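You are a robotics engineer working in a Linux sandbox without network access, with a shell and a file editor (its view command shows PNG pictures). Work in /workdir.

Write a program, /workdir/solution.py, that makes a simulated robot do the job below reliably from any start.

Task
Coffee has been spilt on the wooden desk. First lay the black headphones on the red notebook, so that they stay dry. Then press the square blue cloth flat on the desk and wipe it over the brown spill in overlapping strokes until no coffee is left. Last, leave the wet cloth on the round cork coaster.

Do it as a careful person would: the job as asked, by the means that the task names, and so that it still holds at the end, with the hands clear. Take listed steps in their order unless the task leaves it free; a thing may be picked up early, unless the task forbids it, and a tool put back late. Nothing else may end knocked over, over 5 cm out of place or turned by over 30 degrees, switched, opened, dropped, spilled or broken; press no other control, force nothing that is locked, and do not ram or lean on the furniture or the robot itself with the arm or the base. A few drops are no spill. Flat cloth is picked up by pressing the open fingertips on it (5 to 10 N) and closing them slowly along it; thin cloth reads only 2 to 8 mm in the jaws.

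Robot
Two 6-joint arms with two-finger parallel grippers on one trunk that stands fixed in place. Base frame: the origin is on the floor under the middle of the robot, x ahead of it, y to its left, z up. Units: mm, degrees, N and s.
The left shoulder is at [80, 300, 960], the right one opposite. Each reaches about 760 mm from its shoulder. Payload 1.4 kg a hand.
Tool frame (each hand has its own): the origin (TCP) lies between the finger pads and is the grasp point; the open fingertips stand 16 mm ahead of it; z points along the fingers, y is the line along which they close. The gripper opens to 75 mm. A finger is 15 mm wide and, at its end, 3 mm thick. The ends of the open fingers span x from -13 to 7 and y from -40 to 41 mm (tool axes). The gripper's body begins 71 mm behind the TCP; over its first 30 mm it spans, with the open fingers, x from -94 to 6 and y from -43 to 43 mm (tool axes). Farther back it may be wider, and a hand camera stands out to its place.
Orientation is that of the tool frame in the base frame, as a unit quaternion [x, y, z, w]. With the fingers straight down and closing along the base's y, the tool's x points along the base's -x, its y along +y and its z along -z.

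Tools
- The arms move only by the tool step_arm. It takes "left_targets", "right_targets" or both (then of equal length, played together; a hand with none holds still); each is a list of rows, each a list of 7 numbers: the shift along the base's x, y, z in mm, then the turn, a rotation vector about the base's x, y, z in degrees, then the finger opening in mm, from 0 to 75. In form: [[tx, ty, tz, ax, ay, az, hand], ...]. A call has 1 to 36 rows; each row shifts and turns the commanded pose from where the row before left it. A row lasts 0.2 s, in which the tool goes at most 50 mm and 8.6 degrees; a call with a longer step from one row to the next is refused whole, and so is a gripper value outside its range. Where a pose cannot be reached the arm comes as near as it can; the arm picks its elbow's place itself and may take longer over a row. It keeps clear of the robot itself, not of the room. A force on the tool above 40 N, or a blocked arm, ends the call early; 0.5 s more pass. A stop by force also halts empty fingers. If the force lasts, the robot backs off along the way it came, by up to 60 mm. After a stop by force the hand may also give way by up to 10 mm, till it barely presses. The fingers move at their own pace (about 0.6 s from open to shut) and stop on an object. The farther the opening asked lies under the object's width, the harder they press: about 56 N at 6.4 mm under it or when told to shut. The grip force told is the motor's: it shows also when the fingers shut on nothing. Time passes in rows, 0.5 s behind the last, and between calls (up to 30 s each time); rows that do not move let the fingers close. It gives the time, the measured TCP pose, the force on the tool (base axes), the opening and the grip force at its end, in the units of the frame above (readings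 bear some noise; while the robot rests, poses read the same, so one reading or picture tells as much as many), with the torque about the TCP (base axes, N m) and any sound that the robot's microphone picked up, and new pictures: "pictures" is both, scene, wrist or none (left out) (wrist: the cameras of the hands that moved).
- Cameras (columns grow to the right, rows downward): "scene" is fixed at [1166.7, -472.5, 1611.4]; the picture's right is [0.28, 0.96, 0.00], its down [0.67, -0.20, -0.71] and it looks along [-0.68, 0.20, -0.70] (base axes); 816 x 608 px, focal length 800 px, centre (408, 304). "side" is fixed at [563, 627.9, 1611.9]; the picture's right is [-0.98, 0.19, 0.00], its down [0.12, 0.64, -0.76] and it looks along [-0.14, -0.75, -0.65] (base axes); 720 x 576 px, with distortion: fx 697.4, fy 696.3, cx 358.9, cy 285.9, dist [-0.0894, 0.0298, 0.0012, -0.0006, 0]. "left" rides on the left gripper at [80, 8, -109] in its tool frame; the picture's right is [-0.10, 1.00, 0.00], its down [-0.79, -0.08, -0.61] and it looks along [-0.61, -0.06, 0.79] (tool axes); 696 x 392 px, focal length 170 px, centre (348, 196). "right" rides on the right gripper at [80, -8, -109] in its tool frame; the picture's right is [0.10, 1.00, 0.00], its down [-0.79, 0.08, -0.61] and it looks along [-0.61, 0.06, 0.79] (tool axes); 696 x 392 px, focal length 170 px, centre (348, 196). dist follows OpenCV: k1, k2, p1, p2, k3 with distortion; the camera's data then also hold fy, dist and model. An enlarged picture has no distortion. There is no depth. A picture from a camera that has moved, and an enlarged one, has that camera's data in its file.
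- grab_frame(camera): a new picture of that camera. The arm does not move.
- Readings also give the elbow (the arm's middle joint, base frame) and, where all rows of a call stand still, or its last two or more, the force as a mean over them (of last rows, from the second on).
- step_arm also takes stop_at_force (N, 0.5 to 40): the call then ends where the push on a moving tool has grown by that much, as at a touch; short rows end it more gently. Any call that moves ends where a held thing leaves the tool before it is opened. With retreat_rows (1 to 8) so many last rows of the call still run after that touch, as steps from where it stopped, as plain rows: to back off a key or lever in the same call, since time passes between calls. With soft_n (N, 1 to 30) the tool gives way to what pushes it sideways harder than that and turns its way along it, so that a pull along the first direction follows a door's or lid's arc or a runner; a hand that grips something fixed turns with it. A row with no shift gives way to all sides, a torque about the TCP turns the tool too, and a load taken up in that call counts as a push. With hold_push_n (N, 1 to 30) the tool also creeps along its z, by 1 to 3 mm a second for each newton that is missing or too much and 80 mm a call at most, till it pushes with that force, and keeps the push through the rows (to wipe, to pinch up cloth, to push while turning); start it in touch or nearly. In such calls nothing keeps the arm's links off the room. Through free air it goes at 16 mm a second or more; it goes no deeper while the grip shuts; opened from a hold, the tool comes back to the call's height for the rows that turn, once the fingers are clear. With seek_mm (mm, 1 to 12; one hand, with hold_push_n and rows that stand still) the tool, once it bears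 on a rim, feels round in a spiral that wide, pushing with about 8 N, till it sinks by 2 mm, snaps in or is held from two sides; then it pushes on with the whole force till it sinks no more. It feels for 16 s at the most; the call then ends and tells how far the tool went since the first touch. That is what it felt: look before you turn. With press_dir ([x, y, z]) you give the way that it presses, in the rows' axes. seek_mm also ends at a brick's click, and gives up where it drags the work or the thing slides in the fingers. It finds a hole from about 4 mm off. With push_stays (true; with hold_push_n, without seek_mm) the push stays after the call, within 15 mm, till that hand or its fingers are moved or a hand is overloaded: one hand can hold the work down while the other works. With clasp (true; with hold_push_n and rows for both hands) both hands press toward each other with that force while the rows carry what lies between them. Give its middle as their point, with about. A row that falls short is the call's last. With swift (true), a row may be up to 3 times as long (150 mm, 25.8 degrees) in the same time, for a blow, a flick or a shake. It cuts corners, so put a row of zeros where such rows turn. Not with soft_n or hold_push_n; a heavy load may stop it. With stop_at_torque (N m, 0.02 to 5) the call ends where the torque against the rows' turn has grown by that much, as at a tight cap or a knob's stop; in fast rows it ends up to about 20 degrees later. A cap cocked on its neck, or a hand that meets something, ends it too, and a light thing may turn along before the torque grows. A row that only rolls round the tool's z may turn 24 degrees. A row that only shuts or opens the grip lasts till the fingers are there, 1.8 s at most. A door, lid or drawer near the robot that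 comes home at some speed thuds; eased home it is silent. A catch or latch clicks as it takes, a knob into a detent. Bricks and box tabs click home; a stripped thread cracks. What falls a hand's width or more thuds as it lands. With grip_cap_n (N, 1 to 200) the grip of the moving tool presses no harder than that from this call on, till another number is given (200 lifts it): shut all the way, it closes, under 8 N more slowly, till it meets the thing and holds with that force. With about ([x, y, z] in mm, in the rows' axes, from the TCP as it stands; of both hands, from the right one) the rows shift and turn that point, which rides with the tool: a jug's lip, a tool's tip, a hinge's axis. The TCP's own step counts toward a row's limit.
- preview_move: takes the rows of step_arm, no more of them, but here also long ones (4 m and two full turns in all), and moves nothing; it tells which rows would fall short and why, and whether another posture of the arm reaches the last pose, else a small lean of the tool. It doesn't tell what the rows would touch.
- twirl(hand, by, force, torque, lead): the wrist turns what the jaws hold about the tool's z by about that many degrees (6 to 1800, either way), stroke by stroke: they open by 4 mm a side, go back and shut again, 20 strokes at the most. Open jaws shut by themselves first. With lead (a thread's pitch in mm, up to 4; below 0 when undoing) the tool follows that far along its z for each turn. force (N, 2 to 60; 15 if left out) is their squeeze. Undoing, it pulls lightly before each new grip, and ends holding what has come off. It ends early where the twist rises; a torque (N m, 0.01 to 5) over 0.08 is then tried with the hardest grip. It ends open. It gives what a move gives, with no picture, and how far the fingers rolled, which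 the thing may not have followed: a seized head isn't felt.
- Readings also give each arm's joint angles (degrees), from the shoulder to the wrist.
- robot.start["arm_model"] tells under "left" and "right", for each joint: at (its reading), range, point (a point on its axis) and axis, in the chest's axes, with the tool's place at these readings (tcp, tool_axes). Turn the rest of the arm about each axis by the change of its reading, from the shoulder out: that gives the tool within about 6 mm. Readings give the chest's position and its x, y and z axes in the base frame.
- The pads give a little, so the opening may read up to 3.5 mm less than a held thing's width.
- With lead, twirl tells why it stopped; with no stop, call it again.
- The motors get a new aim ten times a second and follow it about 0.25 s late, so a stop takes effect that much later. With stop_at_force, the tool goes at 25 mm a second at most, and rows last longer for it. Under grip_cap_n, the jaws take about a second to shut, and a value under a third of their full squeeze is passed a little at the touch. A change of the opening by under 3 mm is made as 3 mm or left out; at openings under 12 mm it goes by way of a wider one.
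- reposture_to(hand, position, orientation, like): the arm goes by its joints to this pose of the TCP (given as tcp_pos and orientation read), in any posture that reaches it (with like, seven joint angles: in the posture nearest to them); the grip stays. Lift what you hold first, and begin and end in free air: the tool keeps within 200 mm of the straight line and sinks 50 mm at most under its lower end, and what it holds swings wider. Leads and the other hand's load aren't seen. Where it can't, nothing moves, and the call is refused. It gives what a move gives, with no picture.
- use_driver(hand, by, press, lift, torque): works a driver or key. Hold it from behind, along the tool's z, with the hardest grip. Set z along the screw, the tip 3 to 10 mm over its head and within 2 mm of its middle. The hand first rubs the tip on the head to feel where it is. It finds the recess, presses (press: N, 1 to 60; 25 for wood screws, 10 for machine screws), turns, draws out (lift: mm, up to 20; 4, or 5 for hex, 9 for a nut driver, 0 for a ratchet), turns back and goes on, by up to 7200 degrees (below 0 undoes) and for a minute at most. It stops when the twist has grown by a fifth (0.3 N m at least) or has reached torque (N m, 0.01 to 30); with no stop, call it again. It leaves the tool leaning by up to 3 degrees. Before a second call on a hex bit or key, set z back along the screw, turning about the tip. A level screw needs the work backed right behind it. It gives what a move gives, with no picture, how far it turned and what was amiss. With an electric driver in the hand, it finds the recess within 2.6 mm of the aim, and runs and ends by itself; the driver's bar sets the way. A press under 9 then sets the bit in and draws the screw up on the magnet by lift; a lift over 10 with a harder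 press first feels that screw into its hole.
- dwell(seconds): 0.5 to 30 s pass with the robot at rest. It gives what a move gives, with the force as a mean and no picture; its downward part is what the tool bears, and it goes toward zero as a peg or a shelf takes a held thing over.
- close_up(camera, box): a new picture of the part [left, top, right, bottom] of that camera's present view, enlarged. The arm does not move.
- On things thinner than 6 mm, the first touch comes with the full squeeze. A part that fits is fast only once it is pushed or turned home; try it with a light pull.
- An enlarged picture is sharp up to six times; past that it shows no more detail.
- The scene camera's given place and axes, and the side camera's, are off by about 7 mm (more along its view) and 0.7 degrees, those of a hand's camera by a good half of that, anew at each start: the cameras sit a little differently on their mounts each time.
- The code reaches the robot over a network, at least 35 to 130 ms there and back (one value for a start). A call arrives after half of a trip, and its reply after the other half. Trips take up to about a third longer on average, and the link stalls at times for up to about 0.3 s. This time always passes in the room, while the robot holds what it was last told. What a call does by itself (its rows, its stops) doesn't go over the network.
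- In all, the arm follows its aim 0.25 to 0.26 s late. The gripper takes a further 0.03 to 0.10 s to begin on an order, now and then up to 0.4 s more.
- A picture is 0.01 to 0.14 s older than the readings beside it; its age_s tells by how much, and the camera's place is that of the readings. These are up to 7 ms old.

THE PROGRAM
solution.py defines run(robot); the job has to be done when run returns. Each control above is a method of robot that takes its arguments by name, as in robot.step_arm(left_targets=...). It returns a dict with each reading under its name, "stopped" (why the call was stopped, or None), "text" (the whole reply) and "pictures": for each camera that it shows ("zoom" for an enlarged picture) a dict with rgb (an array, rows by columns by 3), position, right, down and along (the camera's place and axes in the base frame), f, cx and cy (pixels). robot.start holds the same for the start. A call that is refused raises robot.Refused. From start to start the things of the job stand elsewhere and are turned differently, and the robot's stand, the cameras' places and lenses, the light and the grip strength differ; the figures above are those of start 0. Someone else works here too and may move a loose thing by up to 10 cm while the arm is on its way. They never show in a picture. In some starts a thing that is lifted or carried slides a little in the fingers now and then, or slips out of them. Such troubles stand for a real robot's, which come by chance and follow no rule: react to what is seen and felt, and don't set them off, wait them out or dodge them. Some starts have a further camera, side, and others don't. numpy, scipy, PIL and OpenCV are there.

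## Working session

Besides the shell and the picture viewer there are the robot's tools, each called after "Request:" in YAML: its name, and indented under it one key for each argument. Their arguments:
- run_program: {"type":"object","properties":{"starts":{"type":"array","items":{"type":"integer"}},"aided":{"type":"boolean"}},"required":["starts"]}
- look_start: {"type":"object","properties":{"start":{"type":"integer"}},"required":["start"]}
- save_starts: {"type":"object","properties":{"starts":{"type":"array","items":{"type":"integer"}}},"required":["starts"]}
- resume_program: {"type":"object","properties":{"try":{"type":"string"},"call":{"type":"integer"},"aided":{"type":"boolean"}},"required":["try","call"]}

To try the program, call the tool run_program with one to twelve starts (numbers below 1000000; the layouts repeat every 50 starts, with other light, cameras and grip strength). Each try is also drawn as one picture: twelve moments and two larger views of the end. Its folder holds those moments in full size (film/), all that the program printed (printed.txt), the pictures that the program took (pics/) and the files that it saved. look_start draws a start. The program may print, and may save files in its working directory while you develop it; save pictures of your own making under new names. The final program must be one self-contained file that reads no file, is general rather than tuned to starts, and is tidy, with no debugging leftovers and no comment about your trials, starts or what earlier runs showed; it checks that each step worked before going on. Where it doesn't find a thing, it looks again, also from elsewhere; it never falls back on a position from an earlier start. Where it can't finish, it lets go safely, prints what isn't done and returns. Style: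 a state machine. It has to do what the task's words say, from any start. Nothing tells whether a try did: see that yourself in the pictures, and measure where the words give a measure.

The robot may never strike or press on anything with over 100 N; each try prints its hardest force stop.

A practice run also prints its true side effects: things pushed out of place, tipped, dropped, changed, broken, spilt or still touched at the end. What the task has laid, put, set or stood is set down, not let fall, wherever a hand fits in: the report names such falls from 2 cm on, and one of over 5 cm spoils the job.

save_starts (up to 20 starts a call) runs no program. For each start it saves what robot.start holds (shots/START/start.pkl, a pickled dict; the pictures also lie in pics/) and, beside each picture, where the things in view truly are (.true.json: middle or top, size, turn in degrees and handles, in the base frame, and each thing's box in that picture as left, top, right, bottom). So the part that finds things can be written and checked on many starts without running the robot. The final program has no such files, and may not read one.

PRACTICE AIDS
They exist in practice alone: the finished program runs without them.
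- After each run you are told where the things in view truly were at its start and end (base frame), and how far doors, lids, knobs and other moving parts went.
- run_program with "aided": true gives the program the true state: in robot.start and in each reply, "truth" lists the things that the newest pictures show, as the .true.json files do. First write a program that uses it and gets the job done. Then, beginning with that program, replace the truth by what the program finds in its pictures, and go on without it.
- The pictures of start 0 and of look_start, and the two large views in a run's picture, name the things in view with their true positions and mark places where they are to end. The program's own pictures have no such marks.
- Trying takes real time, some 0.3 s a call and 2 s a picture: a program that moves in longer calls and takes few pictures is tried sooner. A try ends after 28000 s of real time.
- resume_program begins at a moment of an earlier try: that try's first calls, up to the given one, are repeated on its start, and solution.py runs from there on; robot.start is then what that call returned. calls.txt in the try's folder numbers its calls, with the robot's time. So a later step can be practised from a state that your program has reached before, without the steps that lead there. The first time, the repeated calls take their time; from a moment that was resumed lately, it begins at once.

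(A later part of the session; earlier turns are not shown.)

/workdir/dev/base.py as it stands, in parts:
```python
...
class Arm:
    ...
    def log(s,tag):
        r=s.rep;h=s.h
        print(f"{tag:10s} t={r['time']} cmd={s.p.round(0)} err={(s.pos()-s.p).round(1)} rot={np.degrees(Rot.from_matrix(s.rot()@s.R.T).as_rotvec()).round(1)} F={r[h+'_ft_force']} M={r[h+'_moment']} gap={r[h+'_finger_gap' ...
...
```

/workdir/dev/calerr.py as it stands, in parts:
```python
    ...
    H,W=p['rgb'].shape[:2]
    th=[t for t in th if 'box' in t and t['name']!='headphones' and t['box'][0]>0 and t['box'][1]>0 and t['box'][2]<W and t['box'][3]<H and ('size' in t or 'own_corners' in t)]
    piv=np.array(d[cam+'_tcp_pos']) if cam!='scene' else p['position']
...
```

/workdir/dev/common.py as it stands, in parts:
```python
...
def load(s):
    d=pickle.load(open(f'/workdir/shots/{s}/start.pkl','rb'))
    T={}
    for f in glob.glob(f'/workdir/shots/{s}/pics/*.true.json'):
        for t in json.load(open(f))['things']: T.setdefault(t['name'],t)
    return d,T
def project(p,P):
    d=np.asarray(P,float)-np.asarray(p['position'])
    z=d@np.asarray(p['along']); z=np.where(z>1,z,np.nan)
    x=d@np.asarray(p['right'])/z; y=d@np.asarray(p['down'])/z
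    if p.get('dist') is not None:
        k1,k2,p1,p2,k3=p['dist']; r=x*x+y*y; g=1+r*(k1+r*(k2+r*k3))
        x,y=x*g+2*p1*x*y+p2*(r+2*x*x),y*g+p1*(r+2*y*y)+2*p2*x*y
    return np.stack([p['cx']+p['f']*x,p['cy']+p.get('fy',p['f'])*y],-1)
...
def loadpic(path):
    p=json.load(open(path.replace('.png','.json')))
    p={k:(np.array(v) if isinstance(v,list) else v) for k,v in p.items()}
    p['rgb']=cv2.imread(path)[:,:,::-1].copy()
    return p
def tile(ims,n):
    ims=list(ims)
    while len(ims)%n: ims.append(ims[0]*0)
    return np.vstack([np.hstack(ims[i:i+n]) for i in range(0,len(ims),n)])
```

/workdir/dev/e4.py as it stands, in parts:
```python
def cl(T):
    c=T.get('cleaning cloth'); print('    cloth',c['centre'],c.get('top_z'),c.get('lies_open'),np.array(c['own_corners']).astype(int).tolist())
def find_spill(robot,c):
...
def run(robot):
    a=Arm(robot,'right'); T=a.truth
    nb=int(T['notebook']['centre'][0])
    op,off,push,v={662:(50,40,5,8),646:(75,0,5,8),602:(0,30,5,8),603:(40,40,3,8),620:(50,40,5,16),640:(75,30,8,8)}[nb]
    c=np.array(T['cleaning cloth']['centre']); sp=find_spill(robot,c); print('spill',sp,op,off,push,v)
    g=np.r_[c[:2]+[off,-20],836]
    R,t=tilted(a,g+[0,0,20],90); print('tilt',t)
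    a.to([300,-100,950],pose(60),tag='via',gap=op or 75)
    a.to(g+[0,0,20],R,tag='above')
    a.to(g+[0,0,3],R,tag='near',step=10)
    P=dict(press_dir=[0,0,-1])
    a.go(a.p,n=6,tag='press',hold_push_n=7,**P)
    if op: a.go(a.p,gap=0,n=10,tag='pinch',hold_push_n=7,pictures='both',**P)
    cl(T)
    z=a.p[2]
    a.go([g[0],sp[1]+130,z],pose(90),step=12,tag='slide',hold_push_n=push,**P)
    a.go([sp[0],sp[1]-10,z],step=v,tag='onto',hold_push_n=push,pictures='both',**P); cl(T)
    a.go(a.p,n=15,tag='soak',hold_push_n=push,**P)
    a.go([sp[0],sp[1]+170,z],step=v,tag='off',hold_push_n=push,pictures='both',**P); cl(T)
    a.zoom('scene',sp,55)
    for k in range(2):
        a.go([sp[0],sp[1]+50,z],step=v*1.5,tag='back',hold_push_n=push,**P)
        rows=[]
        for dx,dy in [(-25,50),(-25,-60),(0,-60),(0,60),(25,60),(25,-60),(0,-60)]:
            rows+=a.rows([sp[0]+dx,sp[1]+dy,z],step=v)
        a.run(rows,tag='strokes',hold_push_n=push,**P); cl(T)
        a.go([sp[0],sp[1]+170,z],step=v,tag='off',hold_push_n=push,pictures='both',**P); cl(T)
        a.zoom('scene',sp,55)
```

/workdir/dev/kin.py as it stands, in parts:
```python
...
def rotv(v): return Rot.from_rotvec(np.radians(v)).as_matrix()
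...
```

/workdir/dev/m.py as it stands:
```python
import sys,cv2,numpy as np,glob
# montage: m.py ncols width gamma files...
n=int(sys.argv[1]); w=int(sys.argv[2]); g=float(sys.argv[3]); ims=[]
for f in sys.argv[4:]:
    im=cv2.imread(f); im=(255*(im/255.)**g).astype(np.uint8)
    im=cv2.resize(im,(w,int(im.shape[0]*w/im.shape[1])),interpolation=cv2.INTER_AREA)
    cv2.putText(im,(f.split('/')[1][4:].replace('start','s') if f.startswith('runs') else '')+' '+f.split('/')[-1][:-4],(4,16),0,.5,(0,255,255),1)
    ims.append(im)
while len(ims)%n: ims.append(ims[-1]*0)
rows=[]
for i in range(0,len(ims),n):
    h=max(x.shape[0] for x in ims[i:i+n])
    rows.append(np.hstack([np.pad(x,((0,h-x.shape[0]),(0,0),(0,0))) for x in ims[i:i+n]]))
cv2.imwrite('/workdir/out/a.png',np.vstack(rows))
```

```bash
cd /workdir/dev; cat > reg.py <<'E'
from common import *; from kin import *
from scipy.optimize import least_squares
import time,sys
def adj(p,x,piv):
    R=rotv(x[:3]); q=dict(p)
    for k in('right','down','along'): q[k]=R@p[k]
    q['position']=R@(p['position']-piv)+piv+x[3:]
    return q
def ortho(p,X,Y,z=820,hand=False):
    uv=np.nan_to_num(project(p,np.stack([X,Y,0*X+z],-1)),nan=-9).astype(np.float32)
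    im=cv2.remap(p['rgb'],uv[...,0],uv[...,1],cv2.INTER_LINEAR).astype(np.float32)
    H,W=p['rgb'].shape[:2]
    ok=(uv[...,0]>1)&(uv[...,1]>1)&(uv[...,0]<W-2)&(uv[...,1]<H-2)
    if hand: ok&=(uv[...,1]<240)
    return im,ok,uv
def tex(im,ok):
    L=np.log(im.mean(2)+10); ok=ok&(cv2.GaussianBlur(im.max(2),(0,0),1)>0.4*np.median(im[ok].max(1)))
    ok=cv2.erode(ok.astype('u1'),np.ones((5,5))).astype('f4')
    b=lambda a,s:cv2.GaussianBlur(a*ok,(0,0),s)/(cv2.GaussianBlur(ok,(0,0),s)+1e-3)
    d=b(L,0.8)-b(L,3)
    return (d/np.sqrt(b(d*d,5)+0.008**2)*ok).astype('f4'),ok
def register(p,ref,piv,dbg=None):
    res=1.5; c=p['position']+p['along']*60
    X,Y=np.meshgrid(c[0]+np.arange(-240,240,res),c[1]+np.arange(-240,240,res),indexing='ij')
    A,oka=tex(*ortho(ref,X,Y)[:2])
    x=np.zeros(6)
    for S,h,tol in((26,16,4),(8,16,2)):
        q=adj(p,x,piv); im,ok,uv=ortho(q,X,Y,hand=True); B,okb=tex(im,ok)
        P=[];Q=[];Wt=[]
        for i in range(S+h,len(X)-S-h,12):
            for j in range(S+h,len(X)-S-h,12):
                if okb[i-h:i+h,j-h:j+h].mean()<.8 or oka[i,j]==0: continue
                r=cv2.matchTemplate(A[i-h-S:i+h+S,j-h-S:j+h+S],B[i-h:i+h,j-h:j+h],cv2.TM_CCOEFF_NORMED)
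                _,m,_,(v,u)=cv2.minMaxLoc(r)
                if m>0.35 and 0<u<2*S and 0<v<2*S:
                    cu=2*m-r[u-1,v]-r[u+1,v]; cv=2*m-r[u,v-1]-r[u,v+1]
                    du=(r[u+1,v]-r[u-1,v])/2/(cu+1e-6); dv=(r[u,v+1]-r[u,v-1])/2/(cv+1e-6)
                    P.append((X[i,j],Y[i,j],820)); Q.append((X[i,j]+(u-S+du)*res,Y[i,j]+(v-S+dv)*res)); Wt.append((cu,cv))
        if len(P)<12: return None,0,0
        P=np.array(P);Q=np.array(Q);Wt=np.sqrt(np.clip(np.array(Wt)/0.1,0.02,1))
        rays=(P-q['position'])@rotv(x[:3])
        def hit(x):
            d=rays@rotv(x[:3]).T; o=adj(p,x,piv)['position']
            return (o+d*((820-o[2])/d[:,2])[:,None])[:,:2]
        f0=hit(x); J=np.stack([(hit(x+e)-f0) for e in np.eye(6)],-1)
        e=Q-f0; rng=np.random.default_rng(0); best=None; prior=np.diag(1/np.array([3,3,3,12,12,8.])**2)
        for t in range(300):
            k=rng.choice(len(P),4,replace=False); Jk=J[k].reshape(-1,6)
            dx=np.linalg.solve(Jk.T@Jk/4+prior,Jk.T@e[k].ravel()/4-prior@x)
            n=(np.linalg.norm((J@dx-e),axis=1)<tol).sum()
            if best is None or n>best[0]: best=(n,dx)
        r=least_squares(lambda y:np.r_[((hit(y)-Q)*Wt).ravel(),y/[6,6,6,24,24,16]],x+best[1],loss='cauchy',f_scale=1)
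        x=r.x; inl=np.linalg.norm((hit(x)-Q),axis=1)<2.5
    if dbg is not None:
        im2=ortho(adj(p,x,piv),X,Y)[0]; o=(0.5*im2+0.5*ortho(ref,X,Y)[0]).astype('u1')[:,:,::-1].copy()
        for a,g in zip(P,inl): cv2.circle(o,(int((a[1]-Y[0,0])/res),int((a[0]-X[0,0])/res)),2,(0,255,0) if g else (0,0,255),-1)
        dbg.append(o[::-1,::-1])
    return x,inl.sum(),len(P)
if __name__=='__main__':
    np.set_printoptions(suppress=True,precision=1,linewidth=150); dbg=[]
    for run,ns in [('003_start23',[1,5,6,13,22]),('004_start23',[2,5,7]),('005_start21',None),('005_start27',None),('005_start13',None),('006_start13',None),('006_start11',None),('006_start9',None),('006_start7',None)]:
        fs=sorted(glob.glob(f'../runs/{run}/pics/*_right.png')); ref=loadpic(f'../runs/{run}/pics/000_scene.png')
        for f in fs[:4]:
            p=loadpic(f); piv=p['position']+p['along']*135; t=time.time()
            x,n,m=register(p,ref,piv,dbg if f==fs[1] else None)
            print(run,f[-13:-10],x,n,m,round(time.time()-t,1))
    cv2.imwrite('../out/a.png',tile(dbg,5))
E
python3 reg.py
```

```text
003_start23 000 [-1.2  1.1  3.7 -1.  -9.8 -2.4] 225 253 0.2
003_start23 001 [-1.6  1.9  3.8 -2.3  3.1 -2.3] 153 172 0.2
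003_start23 005 [-1.4  2.1  3.8 -3.1  2.7 -2.6] 128 141 0.2
003_start23 006 [-1.   1.8  3.7 -3.6  1.7 -1.3] 88 91 0.1
004_start23 000 [-1.2  1.1  3.7 -1.  -9.8 -2.4] 225 253 0.2
004_start23 002 [ -6.5   0.9   3.3  -5.4 -25.8 -21. ] 80 93 0.2
004_start23 005 [ -3.6  -0.7   3.3   2.6 -14.   -6. ] 75 81 0.1
004_start23 007 [-3.  -0.2  3.6 -0.3 -9.6 -1.9] 54 65 0.2
005_start21 000 [ -0.9  -0.6   3.1  -3.4 -26.2   2.8] 178 229 0.2
005_start21 001 [ -1.4  -0.4   3.1   5.1 -21.4   3.3] 155 166 0.2
005_start21 002 [ -2.2  -0.3   3.4   6.2 -19.3   0.8] 56 57 0.1
005_start21 004 [ -1.7  -0.1   3.3   6.2 -20.3   0.3] 58 59 0.1
005_start27 000 [  0.8  -0.9   2.  -19.6   6.2   2.7] 211 258 0.2
005_start27 001 [ -0.2   0.6   1.8 -10.1   0.7   0.9] 185 194 0.2
005_start27 002 [-0.   0.5  1.9 -9.3  2.   0.4] 78 85 0.1
005_start27 004 [-0.   0.6  1.9 -9.2  1.5 -0.4] 82 82 0.1
005_start13 000 [ 1.7 -3.4  2.8 18.7 -6.8 -0.5] 171 217 0.2
005_start13 007 [ 3.8 -2.3  3.  11.1 -0.9  3.8] 33 40 0.2
005_start13 008 [ 2.4 -1.7  2.5 13.6 -4.4 -3. ] 41 51 0.2
005_start13 010 [ 4.4 -2.4  1.8 20.8  2.2  8.6] 15 27 0.1
006_start13 000 [ 1.7 -3.4  2.8 18.7 -6.8 -0.5] 171 217 0.2
006_start13 006 [  3.4  -2.4  -0.9 -18.3 -22.1   3.9] 29 54 0.2
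006_start13 008 [ 2.8 -1.8  2.  15.5 -5.3  1.6] 51 78 0.1
006_start13 010 [ 6.6 -1.   1.1 17.   3.5  1.5] 25 46 0.1
006_start11 000 [  0.7  -0.7   0.1  -4.2 -12.9   4. ] 243 266 0.2
006_start11 006 [ -0.7  -0.1   0.6   3.2 -10.2  -0.5] 30 74 0.2
006_start11 008 [ 0.3 -0.5  0.5 -1.6 -4.3  3. ] 99 116 0.1
006_start11 010 [-0.7 -0.4  0.2  1.9 -9.  -0.2] 63 82 0.1
006_start9 000 [ 2.6 -4.  -2.4 11.5 -5.7  4. ] 268 284 0.2
006_start9 006 [  3.9   0.6  -1.6   9.6 -13.    5.8] 51 79 0.2
006_start9 008 [ 4.6 -1.2 -1.3  7.1 -4.1  5.8] 104 136 0.1
006_start9 010 [ 3.9 -0.5 -2.1  7.9 -9.5  2.4] 65 74 0.1
006_start7 000 [ 1.2 -0.2 -1.4  9.6 -7.4 -3.2] 221 237 0.2
006_start7 006 [ -0.1   1.6  -1.   11.8 -15.   -2.2] 49 76 0.2
006_start7 008 [ 1.1  0.9 -0.7  7.7 -1.7  0.1] 79 112 0.1
006_start7 010 [-0.6  0.4 -0.1  8.7 -9.3 -1.3] 44 82 0.1
```

```bash
cd /workdir/dev; cat >> common.py <<'E'
from kin import rotv
from scipy.optimize import least_squares
def corners(t):
    if 'own_corners' in t: return np.array(t['own_corners'])
    s=np.array(t['size'])/2; c=np.array([[a,b,z] for a in(-1,1) for b in(-1,1) for z in(-1,1)])*s
    return c@rotv([0,0,t['yaw']]).T+t['centre']
def adj(p,x,piv):
    R=rotv(x[:3]); q=dict(p)
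    for k in('right','down','along'): q[k]=R@p[k]
    q['position']=R@(p['position']-piv)+piv+x[3:]
    return q
def truecam(s,cam):
    d,T=load(s); p=d['pictures'][cam]; th=json.load(open(f'/workdir/shots/{s}/pics/000_{cam}.true.json'))['things']
    H,W=p['rgb'].shape[:2]
    th=[t for t in th if 'box' in t and t['name']!='headphones' and t['box'][0]>0 and t['box'][1]>0 and t['box'][2]<W and t['box'][3]<H and ('size' in t or 'own_corners' in t)]
    piv=p['position']
    def f(x):
        q=adj(p,x,piv); r=[]
        for t in th:
            uv=project(q,corners(t)); b=np.r_[uv.min(0),uv.max(0)]-t['box']; r+=[(b[0]+b[2])/2,(b[1]+b[3])/2]
        return np.r_[np.nan_to_num(r),x[3:]/10,x[:3]/1]
    return adj(p,least_squares(f,np.zeros(6),loss='soft_l1').x,piv)
E
cat > carve.py <<'E'
from common import *
g=np.arange(-130,130,1.5); zs=[825,835,842,848,858,868,875,882,895,903]
X,Y,Z=np.meshgrid(g,g,zs,indexing='ij'); P=np.stack([X,Y,Z],-1)
acc=np.zeros(X.shape); cnt=np.zeros(X.shape); st={k:[] for k in['wood','cloth','nb','coaster','hp','spill']}
for s in range(30):
    d,T=load(s); c=np.array(T['headphones']['centre'])*[1,1,0]
    for cam in['scene','side']:
        p=truecam(s,cam); im=cv2.GaussianBlur(p['rgb'].astype('f4'),(0,0),0.6)+4
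        def smp(Q):
            uv=np.nan_to_num(project(p,Q)).astype('f4'); return cv2.remap(im,uv[...,0].reshape(len(Q),-1),uv[...,1].reshape(len(Q),-1),1).reshape(Q.shape[:-1]+(3,))
        a,b=np.meshgrid(np.arange(-330,-80,4.),np.arange(-150,350,4.)); w=np.median(smp(np.stack([a,b,0*a+820],-1)+c).reshape(-1,3),0)
        v=smp(P+c); ok=v.sum(-1)>0; wood=ok&(np.log((v[...,0]+1e-3)/(v[...,2]+1e-3))>0.6*np.log(w[0]/w[2]))&(v[...,0]>0.33*w[0])
        acc+=wood; cnt+=ok
        def feat(v):
            L=np.log(v/w); return np.stack([L.mean(-1),L[...,0]-L[...,1],L[...,1]-L[...,2]],-1).reshape(-1,3)
        a,b=np.meshgrid(np.linspace(-1,1,9),np.linspace(-1,1,9)); U=np.stack([a,b,0*a],-1)
        for k,cen,r in[('cloth',T['cleaning cloth']['centre'],70),('nb',np.array(T['notebook']['centre'])+[0,0,7],50),('coaster',T['coaster']['centre'],30),('hp',c+[55,-25,880],15),('spill',np.array(T['cleaning cloth']['centre'])+[52,-275,0],15)]:
            v=smp(U*r+cen)
            if v.min()>0: st[k].append(np.median(feat(v),0))
        st['wood'].append([np.log(w).mean(),np.log(w[0]/w[1]),np.log(w[1]/w[2])])
np.set_printoptions(suppress=True,precision=2,linewidth=170)
for k,v in st.items():
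    v=np.array(v); print(k,'l',np.percentile(v[:,0],[0,5,50,95,100]),'a',np.percentile(v[:,1],[0,5,50,95,100]),'b',np.percentile(v[:,2],[0,5,50,95,100]))
im=np.full((700,700,3),255,'u1')
for k,col in zip(['cloth','nb','coaster','hp','spill'],[(255,0,0),(0,0,255),(0,180,0),(0,0,0),(0,140,220)]):
    for l,a,b in st[k]: cv2.circle(im,(int(350+a*230),int(400-b*230)),3,col,-1)
cv2.line(im,(350,0),(350,700),(0,0,0));cv2.line(im,(0,400),(700,400),(0,0,0))
fr=acc/np.maximum(cnt,1); ims=[]
for i,z in enumerate(zs):
    o=cv2.resize(np.clip(fr[::-1,::-1,i]*700,0,255).astype('u1'),(348,350)); o=cv2.cvtColor(o,cv2.COLOR_GRAY2BGR)
    for t in range(-100,101,50):
        k=int((129.5+0.75-t)/1.5*2); cv2.line(o,(k,0),(k,350),(0,160,0)); cv2.line(o,(0,k),(350,k),(0,160,0))
    cv2.putText(o,str(z),(5,20),0,.7,(0,0,255),2); ims.append(o)
cv2.imwrite('../out/a.png',np.hstack([tile(ims[1:9],4),cv2.resize(im,(500,700))]))
E
python3 carve.py
```

```text
wood l [4.47 4.57 4.73 4.9  4.93] a [0.19 0.21 0.3  0.34 0.45] b [0.08 0.28 0.38 0.44 0.46]
cloth l [-0.69 -0.6  -0.39 -0.2  -0.11] a [-0.64 -0.62 -0.53 -0.47 -0.45] b [-0.68 -0.67 -0.62 -0.53 -0.26]
nb l [-0.72 -0.68 -0.47 -0.06  0.05] a [0.08 0.15 0.52 0.66 0.71] b [-0.39 -0.37 -0.32 -0.2  -0.03]
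coaster l [-0.52 -0.4   0.01  0.11  0.31] a [-0.13 -0.01  0.01  0.06  0.08] b [-0.01  0.    0.04  0.16  0.33]
hp l [-1.86 -1.77 -1.3  -0.96 -0.36] a [-0.37 -0.27 -0.22 -0.14  0.02] b [-0.43 -0.4  -0.34 -0.18 -0.04]
spill l [-1.77 -1.61 -1.36 -1.   -0.83] a [0.18 0.31 0.4  0.46 0.49] b [0.1  0.25 0.55 0.79 0.92]
```

View /workdir/out/a.png

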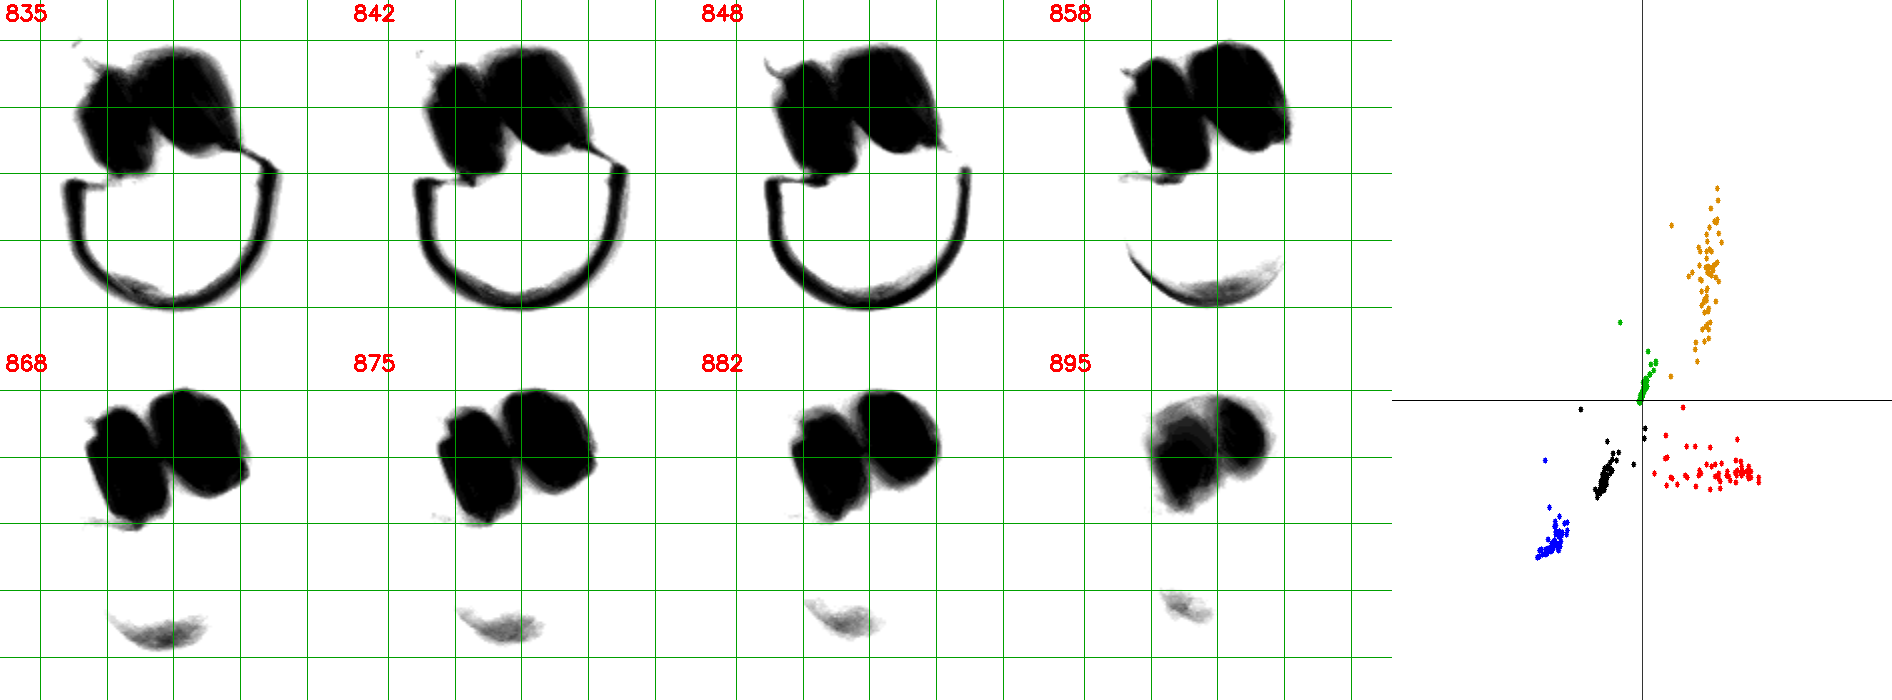

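```bash
cd /workdir; R=runs/005_start21/pics; python3 dev/m.py 4 480 0.7 $(ls $R/*_scene.png | sed -n '1p;2p;5p;12p')
```

```text
(no output)
```

View /workdir/out/a.png

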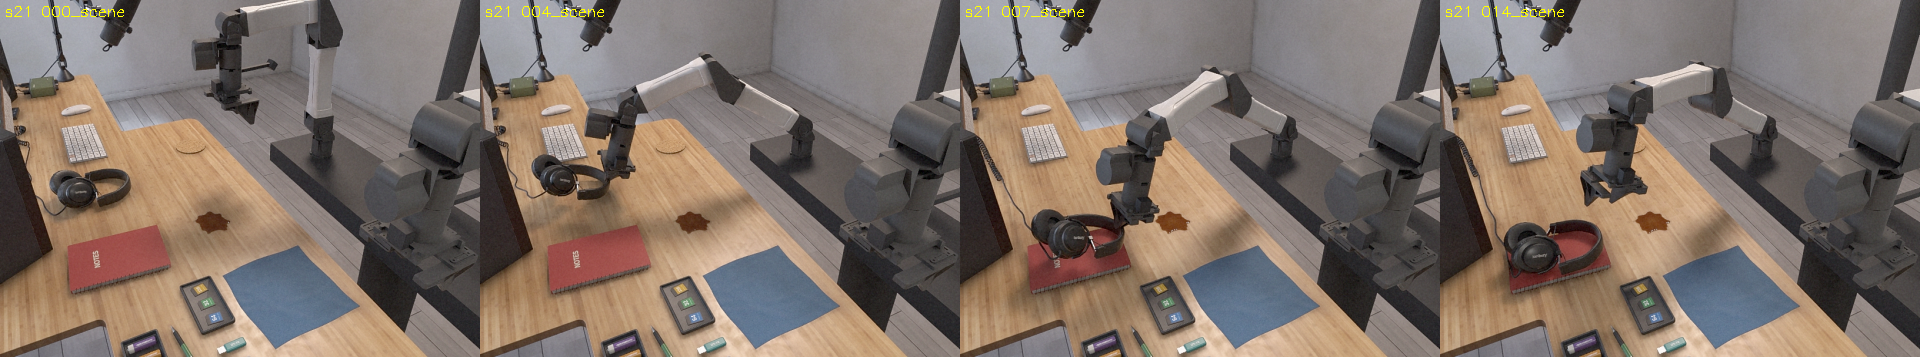

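```bash
cd /workdir; ls . dev out runs shots | head -120; cat dev/kin.py; cat dev/base.py
```

```text
.:
dev
out
pics
runs
shots
solution.py
start0

dev:
base.py
calerr.py
carve.py
common.py
e1.py
e2.py
e3.py
e4.py
hp.py
kin.py
m.py
ov.py
ov2.py
reach.py
reg.py

out:
a.png
ov0.png
ov1.png
ov2.png

runs:
003_start23
004_start23
005_start13
005_start21
005_start27
006_start11
006_start13
006_start16
006_start19
006_start7
006_start9

shots:
0
1
10
11
12
13
14
15
16
17
18
19
2
20
21
22
23
24
25
26
27
28
29
3
4
5
6
7
8
9
import numpy as np
from scipy.spatial.transform import Rotation as Rot
def rotv(v): return Rot.from_rotvec(np.radians(v)).as_matrix()
class Chain:
    def __init__(s,start,hand):
        m=start['arm_model'][hand]; C=np.array(start['chest axes']).T; c=np.array(start['chest position'])
        s.idx=[i for i,a in enumerate(m['axis']) if np.linalg.norm(a)>0]
        s.at=np.array(m['at'])[s.idx]; s.lim=np.array(m['range'])[s.idx]
        s.pt=np.array(m['point'])[s.idx]@C.T+c; s.ax=np.array(m['axis'])[s.idx]@C.T
        s.ax/=np.linalg.norm(s.ax,axis=1)[:,None]
        s.tcp=C@np.array(m['tcp'])+c; s.R=Rot.from_matrix(C@np.array(m['tool_axes']).T).as_matrix()
    def fk(s,q):
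        R=np.eye(3); t=np.zeros(3); pts=[];axs=[]
        for p,a,d in zip(s.pt,s.ax,q-s.at):
            pts.append(R@p+t); axs.append(R@a)
            r=rotv(a*d); t=t+R@(p-r@p); R=R@r
        return R@s.tcp+t,R@s.R,np.array(pts),np.array(axs)
    def ik(s,p,R,q=None,margin=3):
        q=s.at.copy() if q is None else q.copy()
        for i in range(60):
            P,Q,pts,axs=s.fk(q)
            e=np.r_[p-P,200*Rot.from_matrix(R@Q.T).as_rotvec()]
            if np.linalg.norm(e)<0.3: break
            J=np.vstack([np.cross(axs,P-pts).T,200*axs.T])
            dq=np.degrees(np.linalg.solve(J.T@J+100*np.eye(6),J.T@e))
            dq*=min(1,20/np.abs(dq).max())
            q=np.clip(q+dq,s.lim[:,0]+margin,s.lim[:,1]-margin)
        return q,np.linalg.norm(e)
DOWN=np.diag([-1.,1,-1])
def pose(yaw,tilt=0,az=0):
    a=np.radians(az)
    return rotv(np.array([np.sin(a),-np.cos(a),0])*tilt)@rotv([0,0,yaw])@DOWN

import cv2
class Arm:
    def __init__(s,robot,hand):
        s.r=robot; s.h=hand; s.ch=Chain(robot.start,hand); s.rep=robot.start
        s.sync(); s.gap=75.; s.truth={}
        s.note(robot.start)
    def sync(s):
        s.p=s.pos().copy(); s.R=s.rot()
    def pos(s): return np.array(s.rep[s.h+'_tcp_pos'])
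    def rot(s): return Rot.from_quat(s.rep[s.h+'_orientation']).as_matrix()
    def note(s,rep):
        t=rep.get('truth')
        if t:
            if isinstance(t,dict): t=t.get('things',t)
            for x in t: s.truth[x['name']]=x
    def log(s,tag):
        r=s.rep;h=s.h
        print(f"{tag:10s} t={r['time']} cmd={s.p.round(0)} err={(s.pos()-s.p).round(1)} rot={np.degrees(Rot.from_matrix(s.rot()@s.R.T).as_rotvec()).round(1)} F={r[h+'_ft_force']} M={r[h+'_moment']} gap={r[h+'_finger_gap']} gf={r[h+'_grasp_force']} stop={r['stopped']}")
    def rows(s,p,R=None,gap=None,step=35,turn=7,n=None):
        R=s.R if R is None else R; p=np.array(p,float)
        d=p-s.p; w=np.degrees(Rot.from_matrix(R@s.R.T).as_rotvec())
        n=n or max(1,int(np.ceil(max(np.linalg.norm(d)/step,np.linalg.norm(w)/turn))))
        g0=s.gap; s.gap=g0 if gap is None else gap
        s.p=p; s.R=R
        return [[*map(float,d/n),*map(float,w/n),float(g0+(s.gap-g0)*(i+1)/n)] for i in range(n)]
    def run(s,rows,tag='',verbose=False,**k):
        k.setdefault('pictures','none')
        for i in range(0,len(rows),36):
            s.rep=s.r.step_arm(**{s.h+'_targets':rows[i:i+36]},**k); s.note(s.rep)
            if s.rep['stopped']: break
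        s.log(tag)
        if verbose or s.rep['stopped']: print('   TEXT',[l for l in s.rep['text'].split('\n') if not l.startswith(('left_','right_','chest','time','right joints allow'))])
        return s.rep
    def reach(s,p,yaw,lo=0):
        az=np.degrees(np.arctan2(p[1]+300,p[0]-60))
        for t in range(lo,70,2):
            q,e=s.ch.ik(np.array(p,float),pose(yaw,t,az))
            if e<1 and q[2]>36: return pose(yaw,t,az),t
    def to(s,p,R=None,gap=None,tag='',**k):
        R=s.R if R is None else R
        s.sync(); return s.go(p,R,gap,tag,**k)
    def go(s,p,R=None,gap=None,tag='',step=35,n=None,**k):
        return s.run(s.rows(p,R,gap,step,n=n),tag,**k)
    def zoom(s,cam,P,half=110):
        p=s.r.start['pictures'][cam]; d=np.array(P)-p['position']; z=d@p['along']
        u=p['cx']+p['f']*(d@p['right'])/z; v=p['cy']+p['f']*(d@p['down'])/z
        H,W=p['rgb'].shape[:2]; hw=half*W/H
        u=np.clip(u,hw,W-hw); v=np.clip(v,half,H-half)
        r=s.r.close_up(camera=cam,box=[int(u-hw),int(v-half),int(u+hw),int(v+half)]); s.note(r)
        return r
```

```bash
cd /workdir; cat dev/common.py; cat dev/reg.py; cat dev/m.py; cat dev/e4.py
```

```text
import pickle,json,cv2,numpy as np,glob
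def load(s):
    d=pickle.load(open(f'/workdir/shots/{s}/start.pkl','rb'))
    T={}
    for f in glob.glob(f'/workdir/shots/{s}/pics/*.true.json'):
        for t in json.load(open(f))['things']: T.setdefault(t['name'],t)
    return d,T
def project(p,P):
    d=np.asarray(P,float)-np.asarray(p['position'])
    z=d@np.asarray(p['along']); z=np.where(z>1,z,np.nan)
    x=d@np.asarray(p['right'])/z; y=d@np.asarray(p['down'])/z
    if p.get('dist') is not None:
        k1,k2,p1,p2,k3=p['dist']; r=x*x+y*y; g=1+r*(k1+r*(k2+r*k3))
        x,y=x*g+2*p1*x*y+p2*(r+2*x*x),y*g+p1*(r+2*y*y)+2*p2*x*y
    return np.stack([p['cx']+p['f']*x,p['cy']+p.get('fy',p['f'])*y],-1)
def top(p,z=820,x0=150,x1=950,y0=-800,y1=400,res=2):
    # rows: x decreasing ; cols: y decreasing
    X,Y=np.meshgrid(np.arange(x1,x0,-res),np.arange(y1,y0,-res),indexing='ij')
    uv=np.nan_to_num(project(p,np.stack([X,Y,0*X+z],-1)),nan=-9).astype(np.float32)
    return cv2.remap(p['rgb'],uv[...,0],uv[...,1],cv2.INTER_LINEAR)
def loadpic(path):
    p=json.load(open(path.replace('.png','.json')))
    p={k:(np.array(v) if isinstance(v,list) else v) for k,v in p.items()}
    p['rgb']=cv2.imread(path)[:,:,::-1].copy()
    return p
def tile(ims,n):
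    ims=list(ims)
    while len(ims)%n: ims.append(ims[0]*0)
    return np.vstack([np.hstack(ims[i:i+n]) for i in range(0,len(ims),n)])
from kin import rotv
from scipy.optimize import least_squares
def corners(t):
    if 'own_corners' in t: return np.array(t['own_corners'])
    s=np.array(t['size'])/2; c=np.array([[a,b,z] for a in(-1,1) for b in(-1,1) for z in(-1,1)])*s
    return c@rotv([0,0,t['yaw']]).T+t['centre']
def adj(p,x,piv):
    R=rotv(x[:3]); q=dict(p)
    for k in('right','down','along'): q[k]=R@p[k]
    q['position']=R@(p['position']-piv)+piv+x[3:]
    return q
def truecam(s,cam):
    d,T=load(s); p=d['pictures'][cam]; th=json.load(open(f'/workdir/shots/{s}/pics/000_{cam}.true.json'))['things']
    H,W=p['rgb'].shape[:2]
    th=[t for t in th if 'box' in t and t['name']!='headphones' and t['box'][0]>0 and t['box'][1]>0 and t['box'][2]<W and t['box'][3]<H and ('size' in t or 'own_corners' in t)]
    piv=p['position']
    def f(x):
        q=adj(p,x,piv); r=[]
        for t in th:
            uv=project(q,corners(t)); b=np.r_[uv.min(0),uv.max(0)]-t['box']; r+=[(b[0]+b[2])/2,(b[1]+b[3])/2]
        return np.r_[np.nan_to_num(r),x[3:]/10,x[:3]/1]
    return adj(p,least_squares(f,np.zeros(6),loss='soft_l1').x,piv)
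from common import *; from kin import *
from scipy.optimize import least_squares
import time,sys
def adj(p,x,piv):
    R=rotv(x[:3]); q=dict(p)
    for k in('right','down','along'): q[k]=R@p[k]
    q['position']=R@(p['position']-piv)+piv+x[3:]
    return q
def ortho(p,X,Y,z=820,hand=False):
    uv=np.nan_to_num(project(p,np.stack([X,Y,0*X+z],-1)),nan=-9).astype(np.float32)
    im=cv2.remap(p['rgb'],uv[...,0],uv[...,1],cv2.INTER_LINEAR).astype(np.float32)
    H,W=p['rgb'].shape[:2]
    ok=(uv[...,0]>1)&(uv[...,1]>1)&(uv[...,0]<W-2)&(uv[...,1]<H-2)
    if hand: ok&=(uv[...,1]<240)
    return im,ok,uv
def tex(im,ok):
    L=np.log(im.mean(2)+10); ok=ok&(cv2.GaussianBlur(im.max(2),(0,0),1)>0.4*np.median(im[ok].max(1)))
    ok=cv2.erode(ok.astype('u1'),np.ones((5,5))).astype('f4')
    b=lambda a,s:cv2.GaussianBlur(a*ok,(0,0),s)/(cv2.GaussianBlur(ok,(0,0),s)+1e-3)
    d=b(L,0.8)-b(L,3)
    return (d/np.sqrt(b(d*d,5)+0.008**2)*ok).astype('f4'),ok
def register(p,ref,piv,dbg=None):
    res=1.5; c=p['position']+p['along']*60
    X,Y=np.meshgrid(c[0]+np.arange(-240,240,res),c[1]+np.arange(-240,240,res),indexing='ij')
    A,oka=tex(*ortho(ref,X,Y)[:2])
    x=np.zeros(6)
    for S,h,tol in((26,16,4),(8,16,2)):
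        q=adj(p,x,piv); im,ok,uv=ortho(q,X,Y,hand=True); B,okb=tex(im,ok)
        P=[];Q=[];Wt=[]
        for i in range(S+h,len(X)-S-h,12):
            for j in range(S+h,len(X)-S-h,12):
                if okb[i-h:i+h,j-h:j+h].mean()<.8 or oka[i,j]==0: continue
                r=cv2.matchTemplate(A[i-h-S:i+h+S,j-h-S:j+h+S],B[i-h:i+h,j-h:j+h],cv2.TM_CCOEFF_NORMED)
                _,m,_,(v,u)=cv2.minMaxLoc(r)
                if m>0.35 and 0<u<2*S and 0<v<2*S:
                    cu=2*m-r[u-1,v]-r[u+1,v]; cv=2*m-r[u,v-1]-r[u,v+1]
                    du=(r[u+1,v]-r[u-1,v])/2/(cu+1e-6); dv=(r[u,v+1]-r[u,v-1])/2/(cv+1e-6)
                    P.append((X[i,j],Y[i,j],820)); Q.append((X[i,j]+(u-S+du)*res,Y[i,j]+(v-S+dv)*res)); Wt.append((cu,cv))
        if len(P)<12: return None,0,0
        P=np.array(P);Q=np.array(Q);Wt=np.sqrt(np.clip(np.array(Wt)/0.1,0.02,1))
        rays=(P-q['position'])@rotv(x[:3])
        def hit(x):
            d=rays@rotv(x[:3]).T; o=adj(p,x,piv)['position']
            return (o+d*((820-o[2])/d[:,2])[:,None])[:,:2]
        f0=hit(x); J=np.stack([(hit(x+e)-f0) for e in np.eye(6)],-1)
        e=Q-f0; rng=np.random.default_rng(0); best=None; prior=np.diag(1/np.array([3,3,3,12,12,8.])**2)
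        for t in range(300):
            k=rng.choice(len(P),4,replace=False); Jk=J[k].reshape(-1,6)
            dx=np.linalg.solve(Jk.T@Jk/4+prior,Jk.T@e[k].ravel()/4-prior@x)
            n=(np.linalg.norm((J@dx-e),axis=1)<tol).sum()
            if best is None or n>best[0]: best=(n,dx)
        r=least_squares(lambda y:np.r_[((hit(y)-Q)*Wt).ravel(),y/[6,6,6,24,24,16]],x+best[1],loss='cauchy',f_scale=1)
        x=r.x; inl=np.linalg.norm((hit(x)-Q),axis=1)<2.5
    if dbg is not None:
        im2=ortho(adj(p,x,piv),X,Y)[0]; o=(0.5*im2+0.5*ortho(ref,X,Y)[0]).astype('u1')[:,:,::-1].copy()
        for a,g in zip(P,inl): cv2.circle(o,(int((a[1]-Y[0,0])/res),int((a[0]-X[0,0])/res)),2,(0,255,0) if g else (0,0,255),-1)
        dbg.append(o[::-1,::-1])
    return x,inl.sum(),len(P)
if __name__=='__main__':
    np.set_printoptions(suppress=True,precision=1,linewidth=150); dbg=[]
    for run,ns in [('003_start23',[1,5,6,13,22]),('004_start23',[2,5,7]),('005_start21',None),('005_start27',None),('005_start13',None),('006_start13',None),('006_start11',None),('006_start9',None),('006_start7',None)]:
        fs=sorted(glob.glob(f'../runs/{run}/pics/*_right.png')); ref=loadpic(f'../runs/{run}/pics/000_scene.png')
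        for f in fs[:4]:
            p=loadpic(f); piv=p['position']+p['along']*135; t=time.time()
            x,n,m=register(p,ref,piv,dbg if f==fs[1] else None)
            print(run,f[-13:-10],x,n,m,round(time.time()-t,1))
    cv2.imwrite('../out/a.png',tile(dbg,5))
import sys,cv2,numpy as np,glob
# montage: m.py ncols width gamma files...
n=int(sys.argv[1]); w=int(sys.argv[2]); g=float(sys.argv[3]); ims=[]
for f in sys.argv[4:]:
    im=cv2.imread(f); im=(255*(im/255.)**g).astype(np.uint8)
    im=cv2.resize(im,(w,int(im.shape[0]*w/im.shape[1])),interpolation=cv2.INTER_AREA)
    cv2.putText(im,(f.split('/')[1][4:].replace('start','s') if f.startswith('runs') else '')+' '+f.split('/')[-1][:-4],(4,16),0,.5,(0,255,255),1)
    ims.append(im)
while len(ims)%n: ims.append(ims[-1]*0)
rows=[]
for i in range(0,len(ims),n):
    h=max(x.shape[0] for x in ims[i:i+n])
    rows.append(np.hstack([np.pad(x,((0,h-x.shape[0]),(0,0),(0,0))) for x in ims[i:i+n]]))
cv2.imwrite('/workdir/out/a.png',np.vstack(rows))
def cl(T):
    c=T.get('cleaning cloth'); print('    cloth',c['centre'],c.get('top_z'),c.get('lies_open'),np.array(c['own_corners']).astype(int).tolist())
def find_spill(robot,c):
    p=robot.start['pictures']['scene']
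    X,Y=np.meshgrid(np.arange(c[0]-40,c[0]+130,2.),np.arange(c[1]-360,c[1]-190,2.),indexing='ij')
    d=np.stack([X,Y,0*X+820],-1)-p['position']; z=d@p['along']
    im=cv2.remap(p['rgb'],(p['cx']+p['f']*(d@p['right'])/z).astype('f4'),(p['cy']+p['f']*(d@p['down'])/z).astype('f4'),1).astype(float)+4
    m=(im[...,2]/im[...,0]<0.3)&(im[...,2]<0.8*im[...,1])
    return np.array([np.median(X[m]),np.median(Y[m]),820])
def tilted(a,p,yaw):
    for t in range(0,60,2):
        R=rotv([0,0,yaw])@rotv([0,-t,0])@DOWN
        q,e=a.ch.ik(np.array(p,float),R)
        if e<1 and q[2]>36: return R,t
def run(robot):
    a=Arm(robot,'right'); T=a.truth
    nb=int(T['notebook']['centre'][0])
    op,off,push,v={662:(50,40,5,8),646:(75,0,5,8),602:(0,30,5,8),603:(40,40,3,8),620:(50,40,5,16),640:(75,30,8,8)}[nb]
    c=np.array(T['cleaning cloth']['centre']); sp=find_spill(robot,c); print('spill',sp,op,off,push,v)
    g=np.r_[c[:2]+[off,-20],836]
    R,t=tilted(a,g+[0,0,20],90); print('tilt',t)
    a.to([300,-100,950],pose(60),tag='via',gap=op or 75)
    a.to(g+[0,0,20],R,tag='above')
    a.to(g+[0,0,3],R,tag='near',step=10)
    P=dict(press_dir=[0,0,-1])
    a.go(a.p,n=6,tag='press',hold_push_n=7,**P)
    if op: a.go(a.p,gap=0,n=10,tag='pinch',hold_push_n=7,pictures='both',**P)
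    cl(T)
    z=a.p[2]
    a.go([g[0],sp[1]+130,z],pose(90),step=12,tag='slide',hold_push_n=push,**P)
    a.go([sp[0],sp[1]-10,z],step=v,tag='onto',hold_push_n=push,pictures='both',**P); cl(T)
    a.go(a.p,n=15,tag='soak',hold_push_n=push,**P)
    a.go([sp[0],sp[1]+170,z],step=v,tag='off',hold_push_n=push,pictures='both',**P); cl(T)
    a.zoom('scene',sp,55)
    for k in range(2):
        a.go([sp[0],sp[1]+50,z],step=v*1.5,tag='back',hold_push_n=push,**P)
        rows=[]
        for dx,dy in [(-25,50),(-25,-60),(0,-60),(0,60),(25,60),(25,-60),(0,-60)]:
            rows+=a.rows([sp[0]+dx,sp[1]+dy,z],step=v)
        a.run(rows,tag='strokes',hold_push_n=push,**P); cl(T)
        a.go([sp[0],sp[1]+170,z],step=v,tag='off',hold_push_n=push,pictures='both',**P); cl(T)
        a.zoom('scene',sp,55)
```

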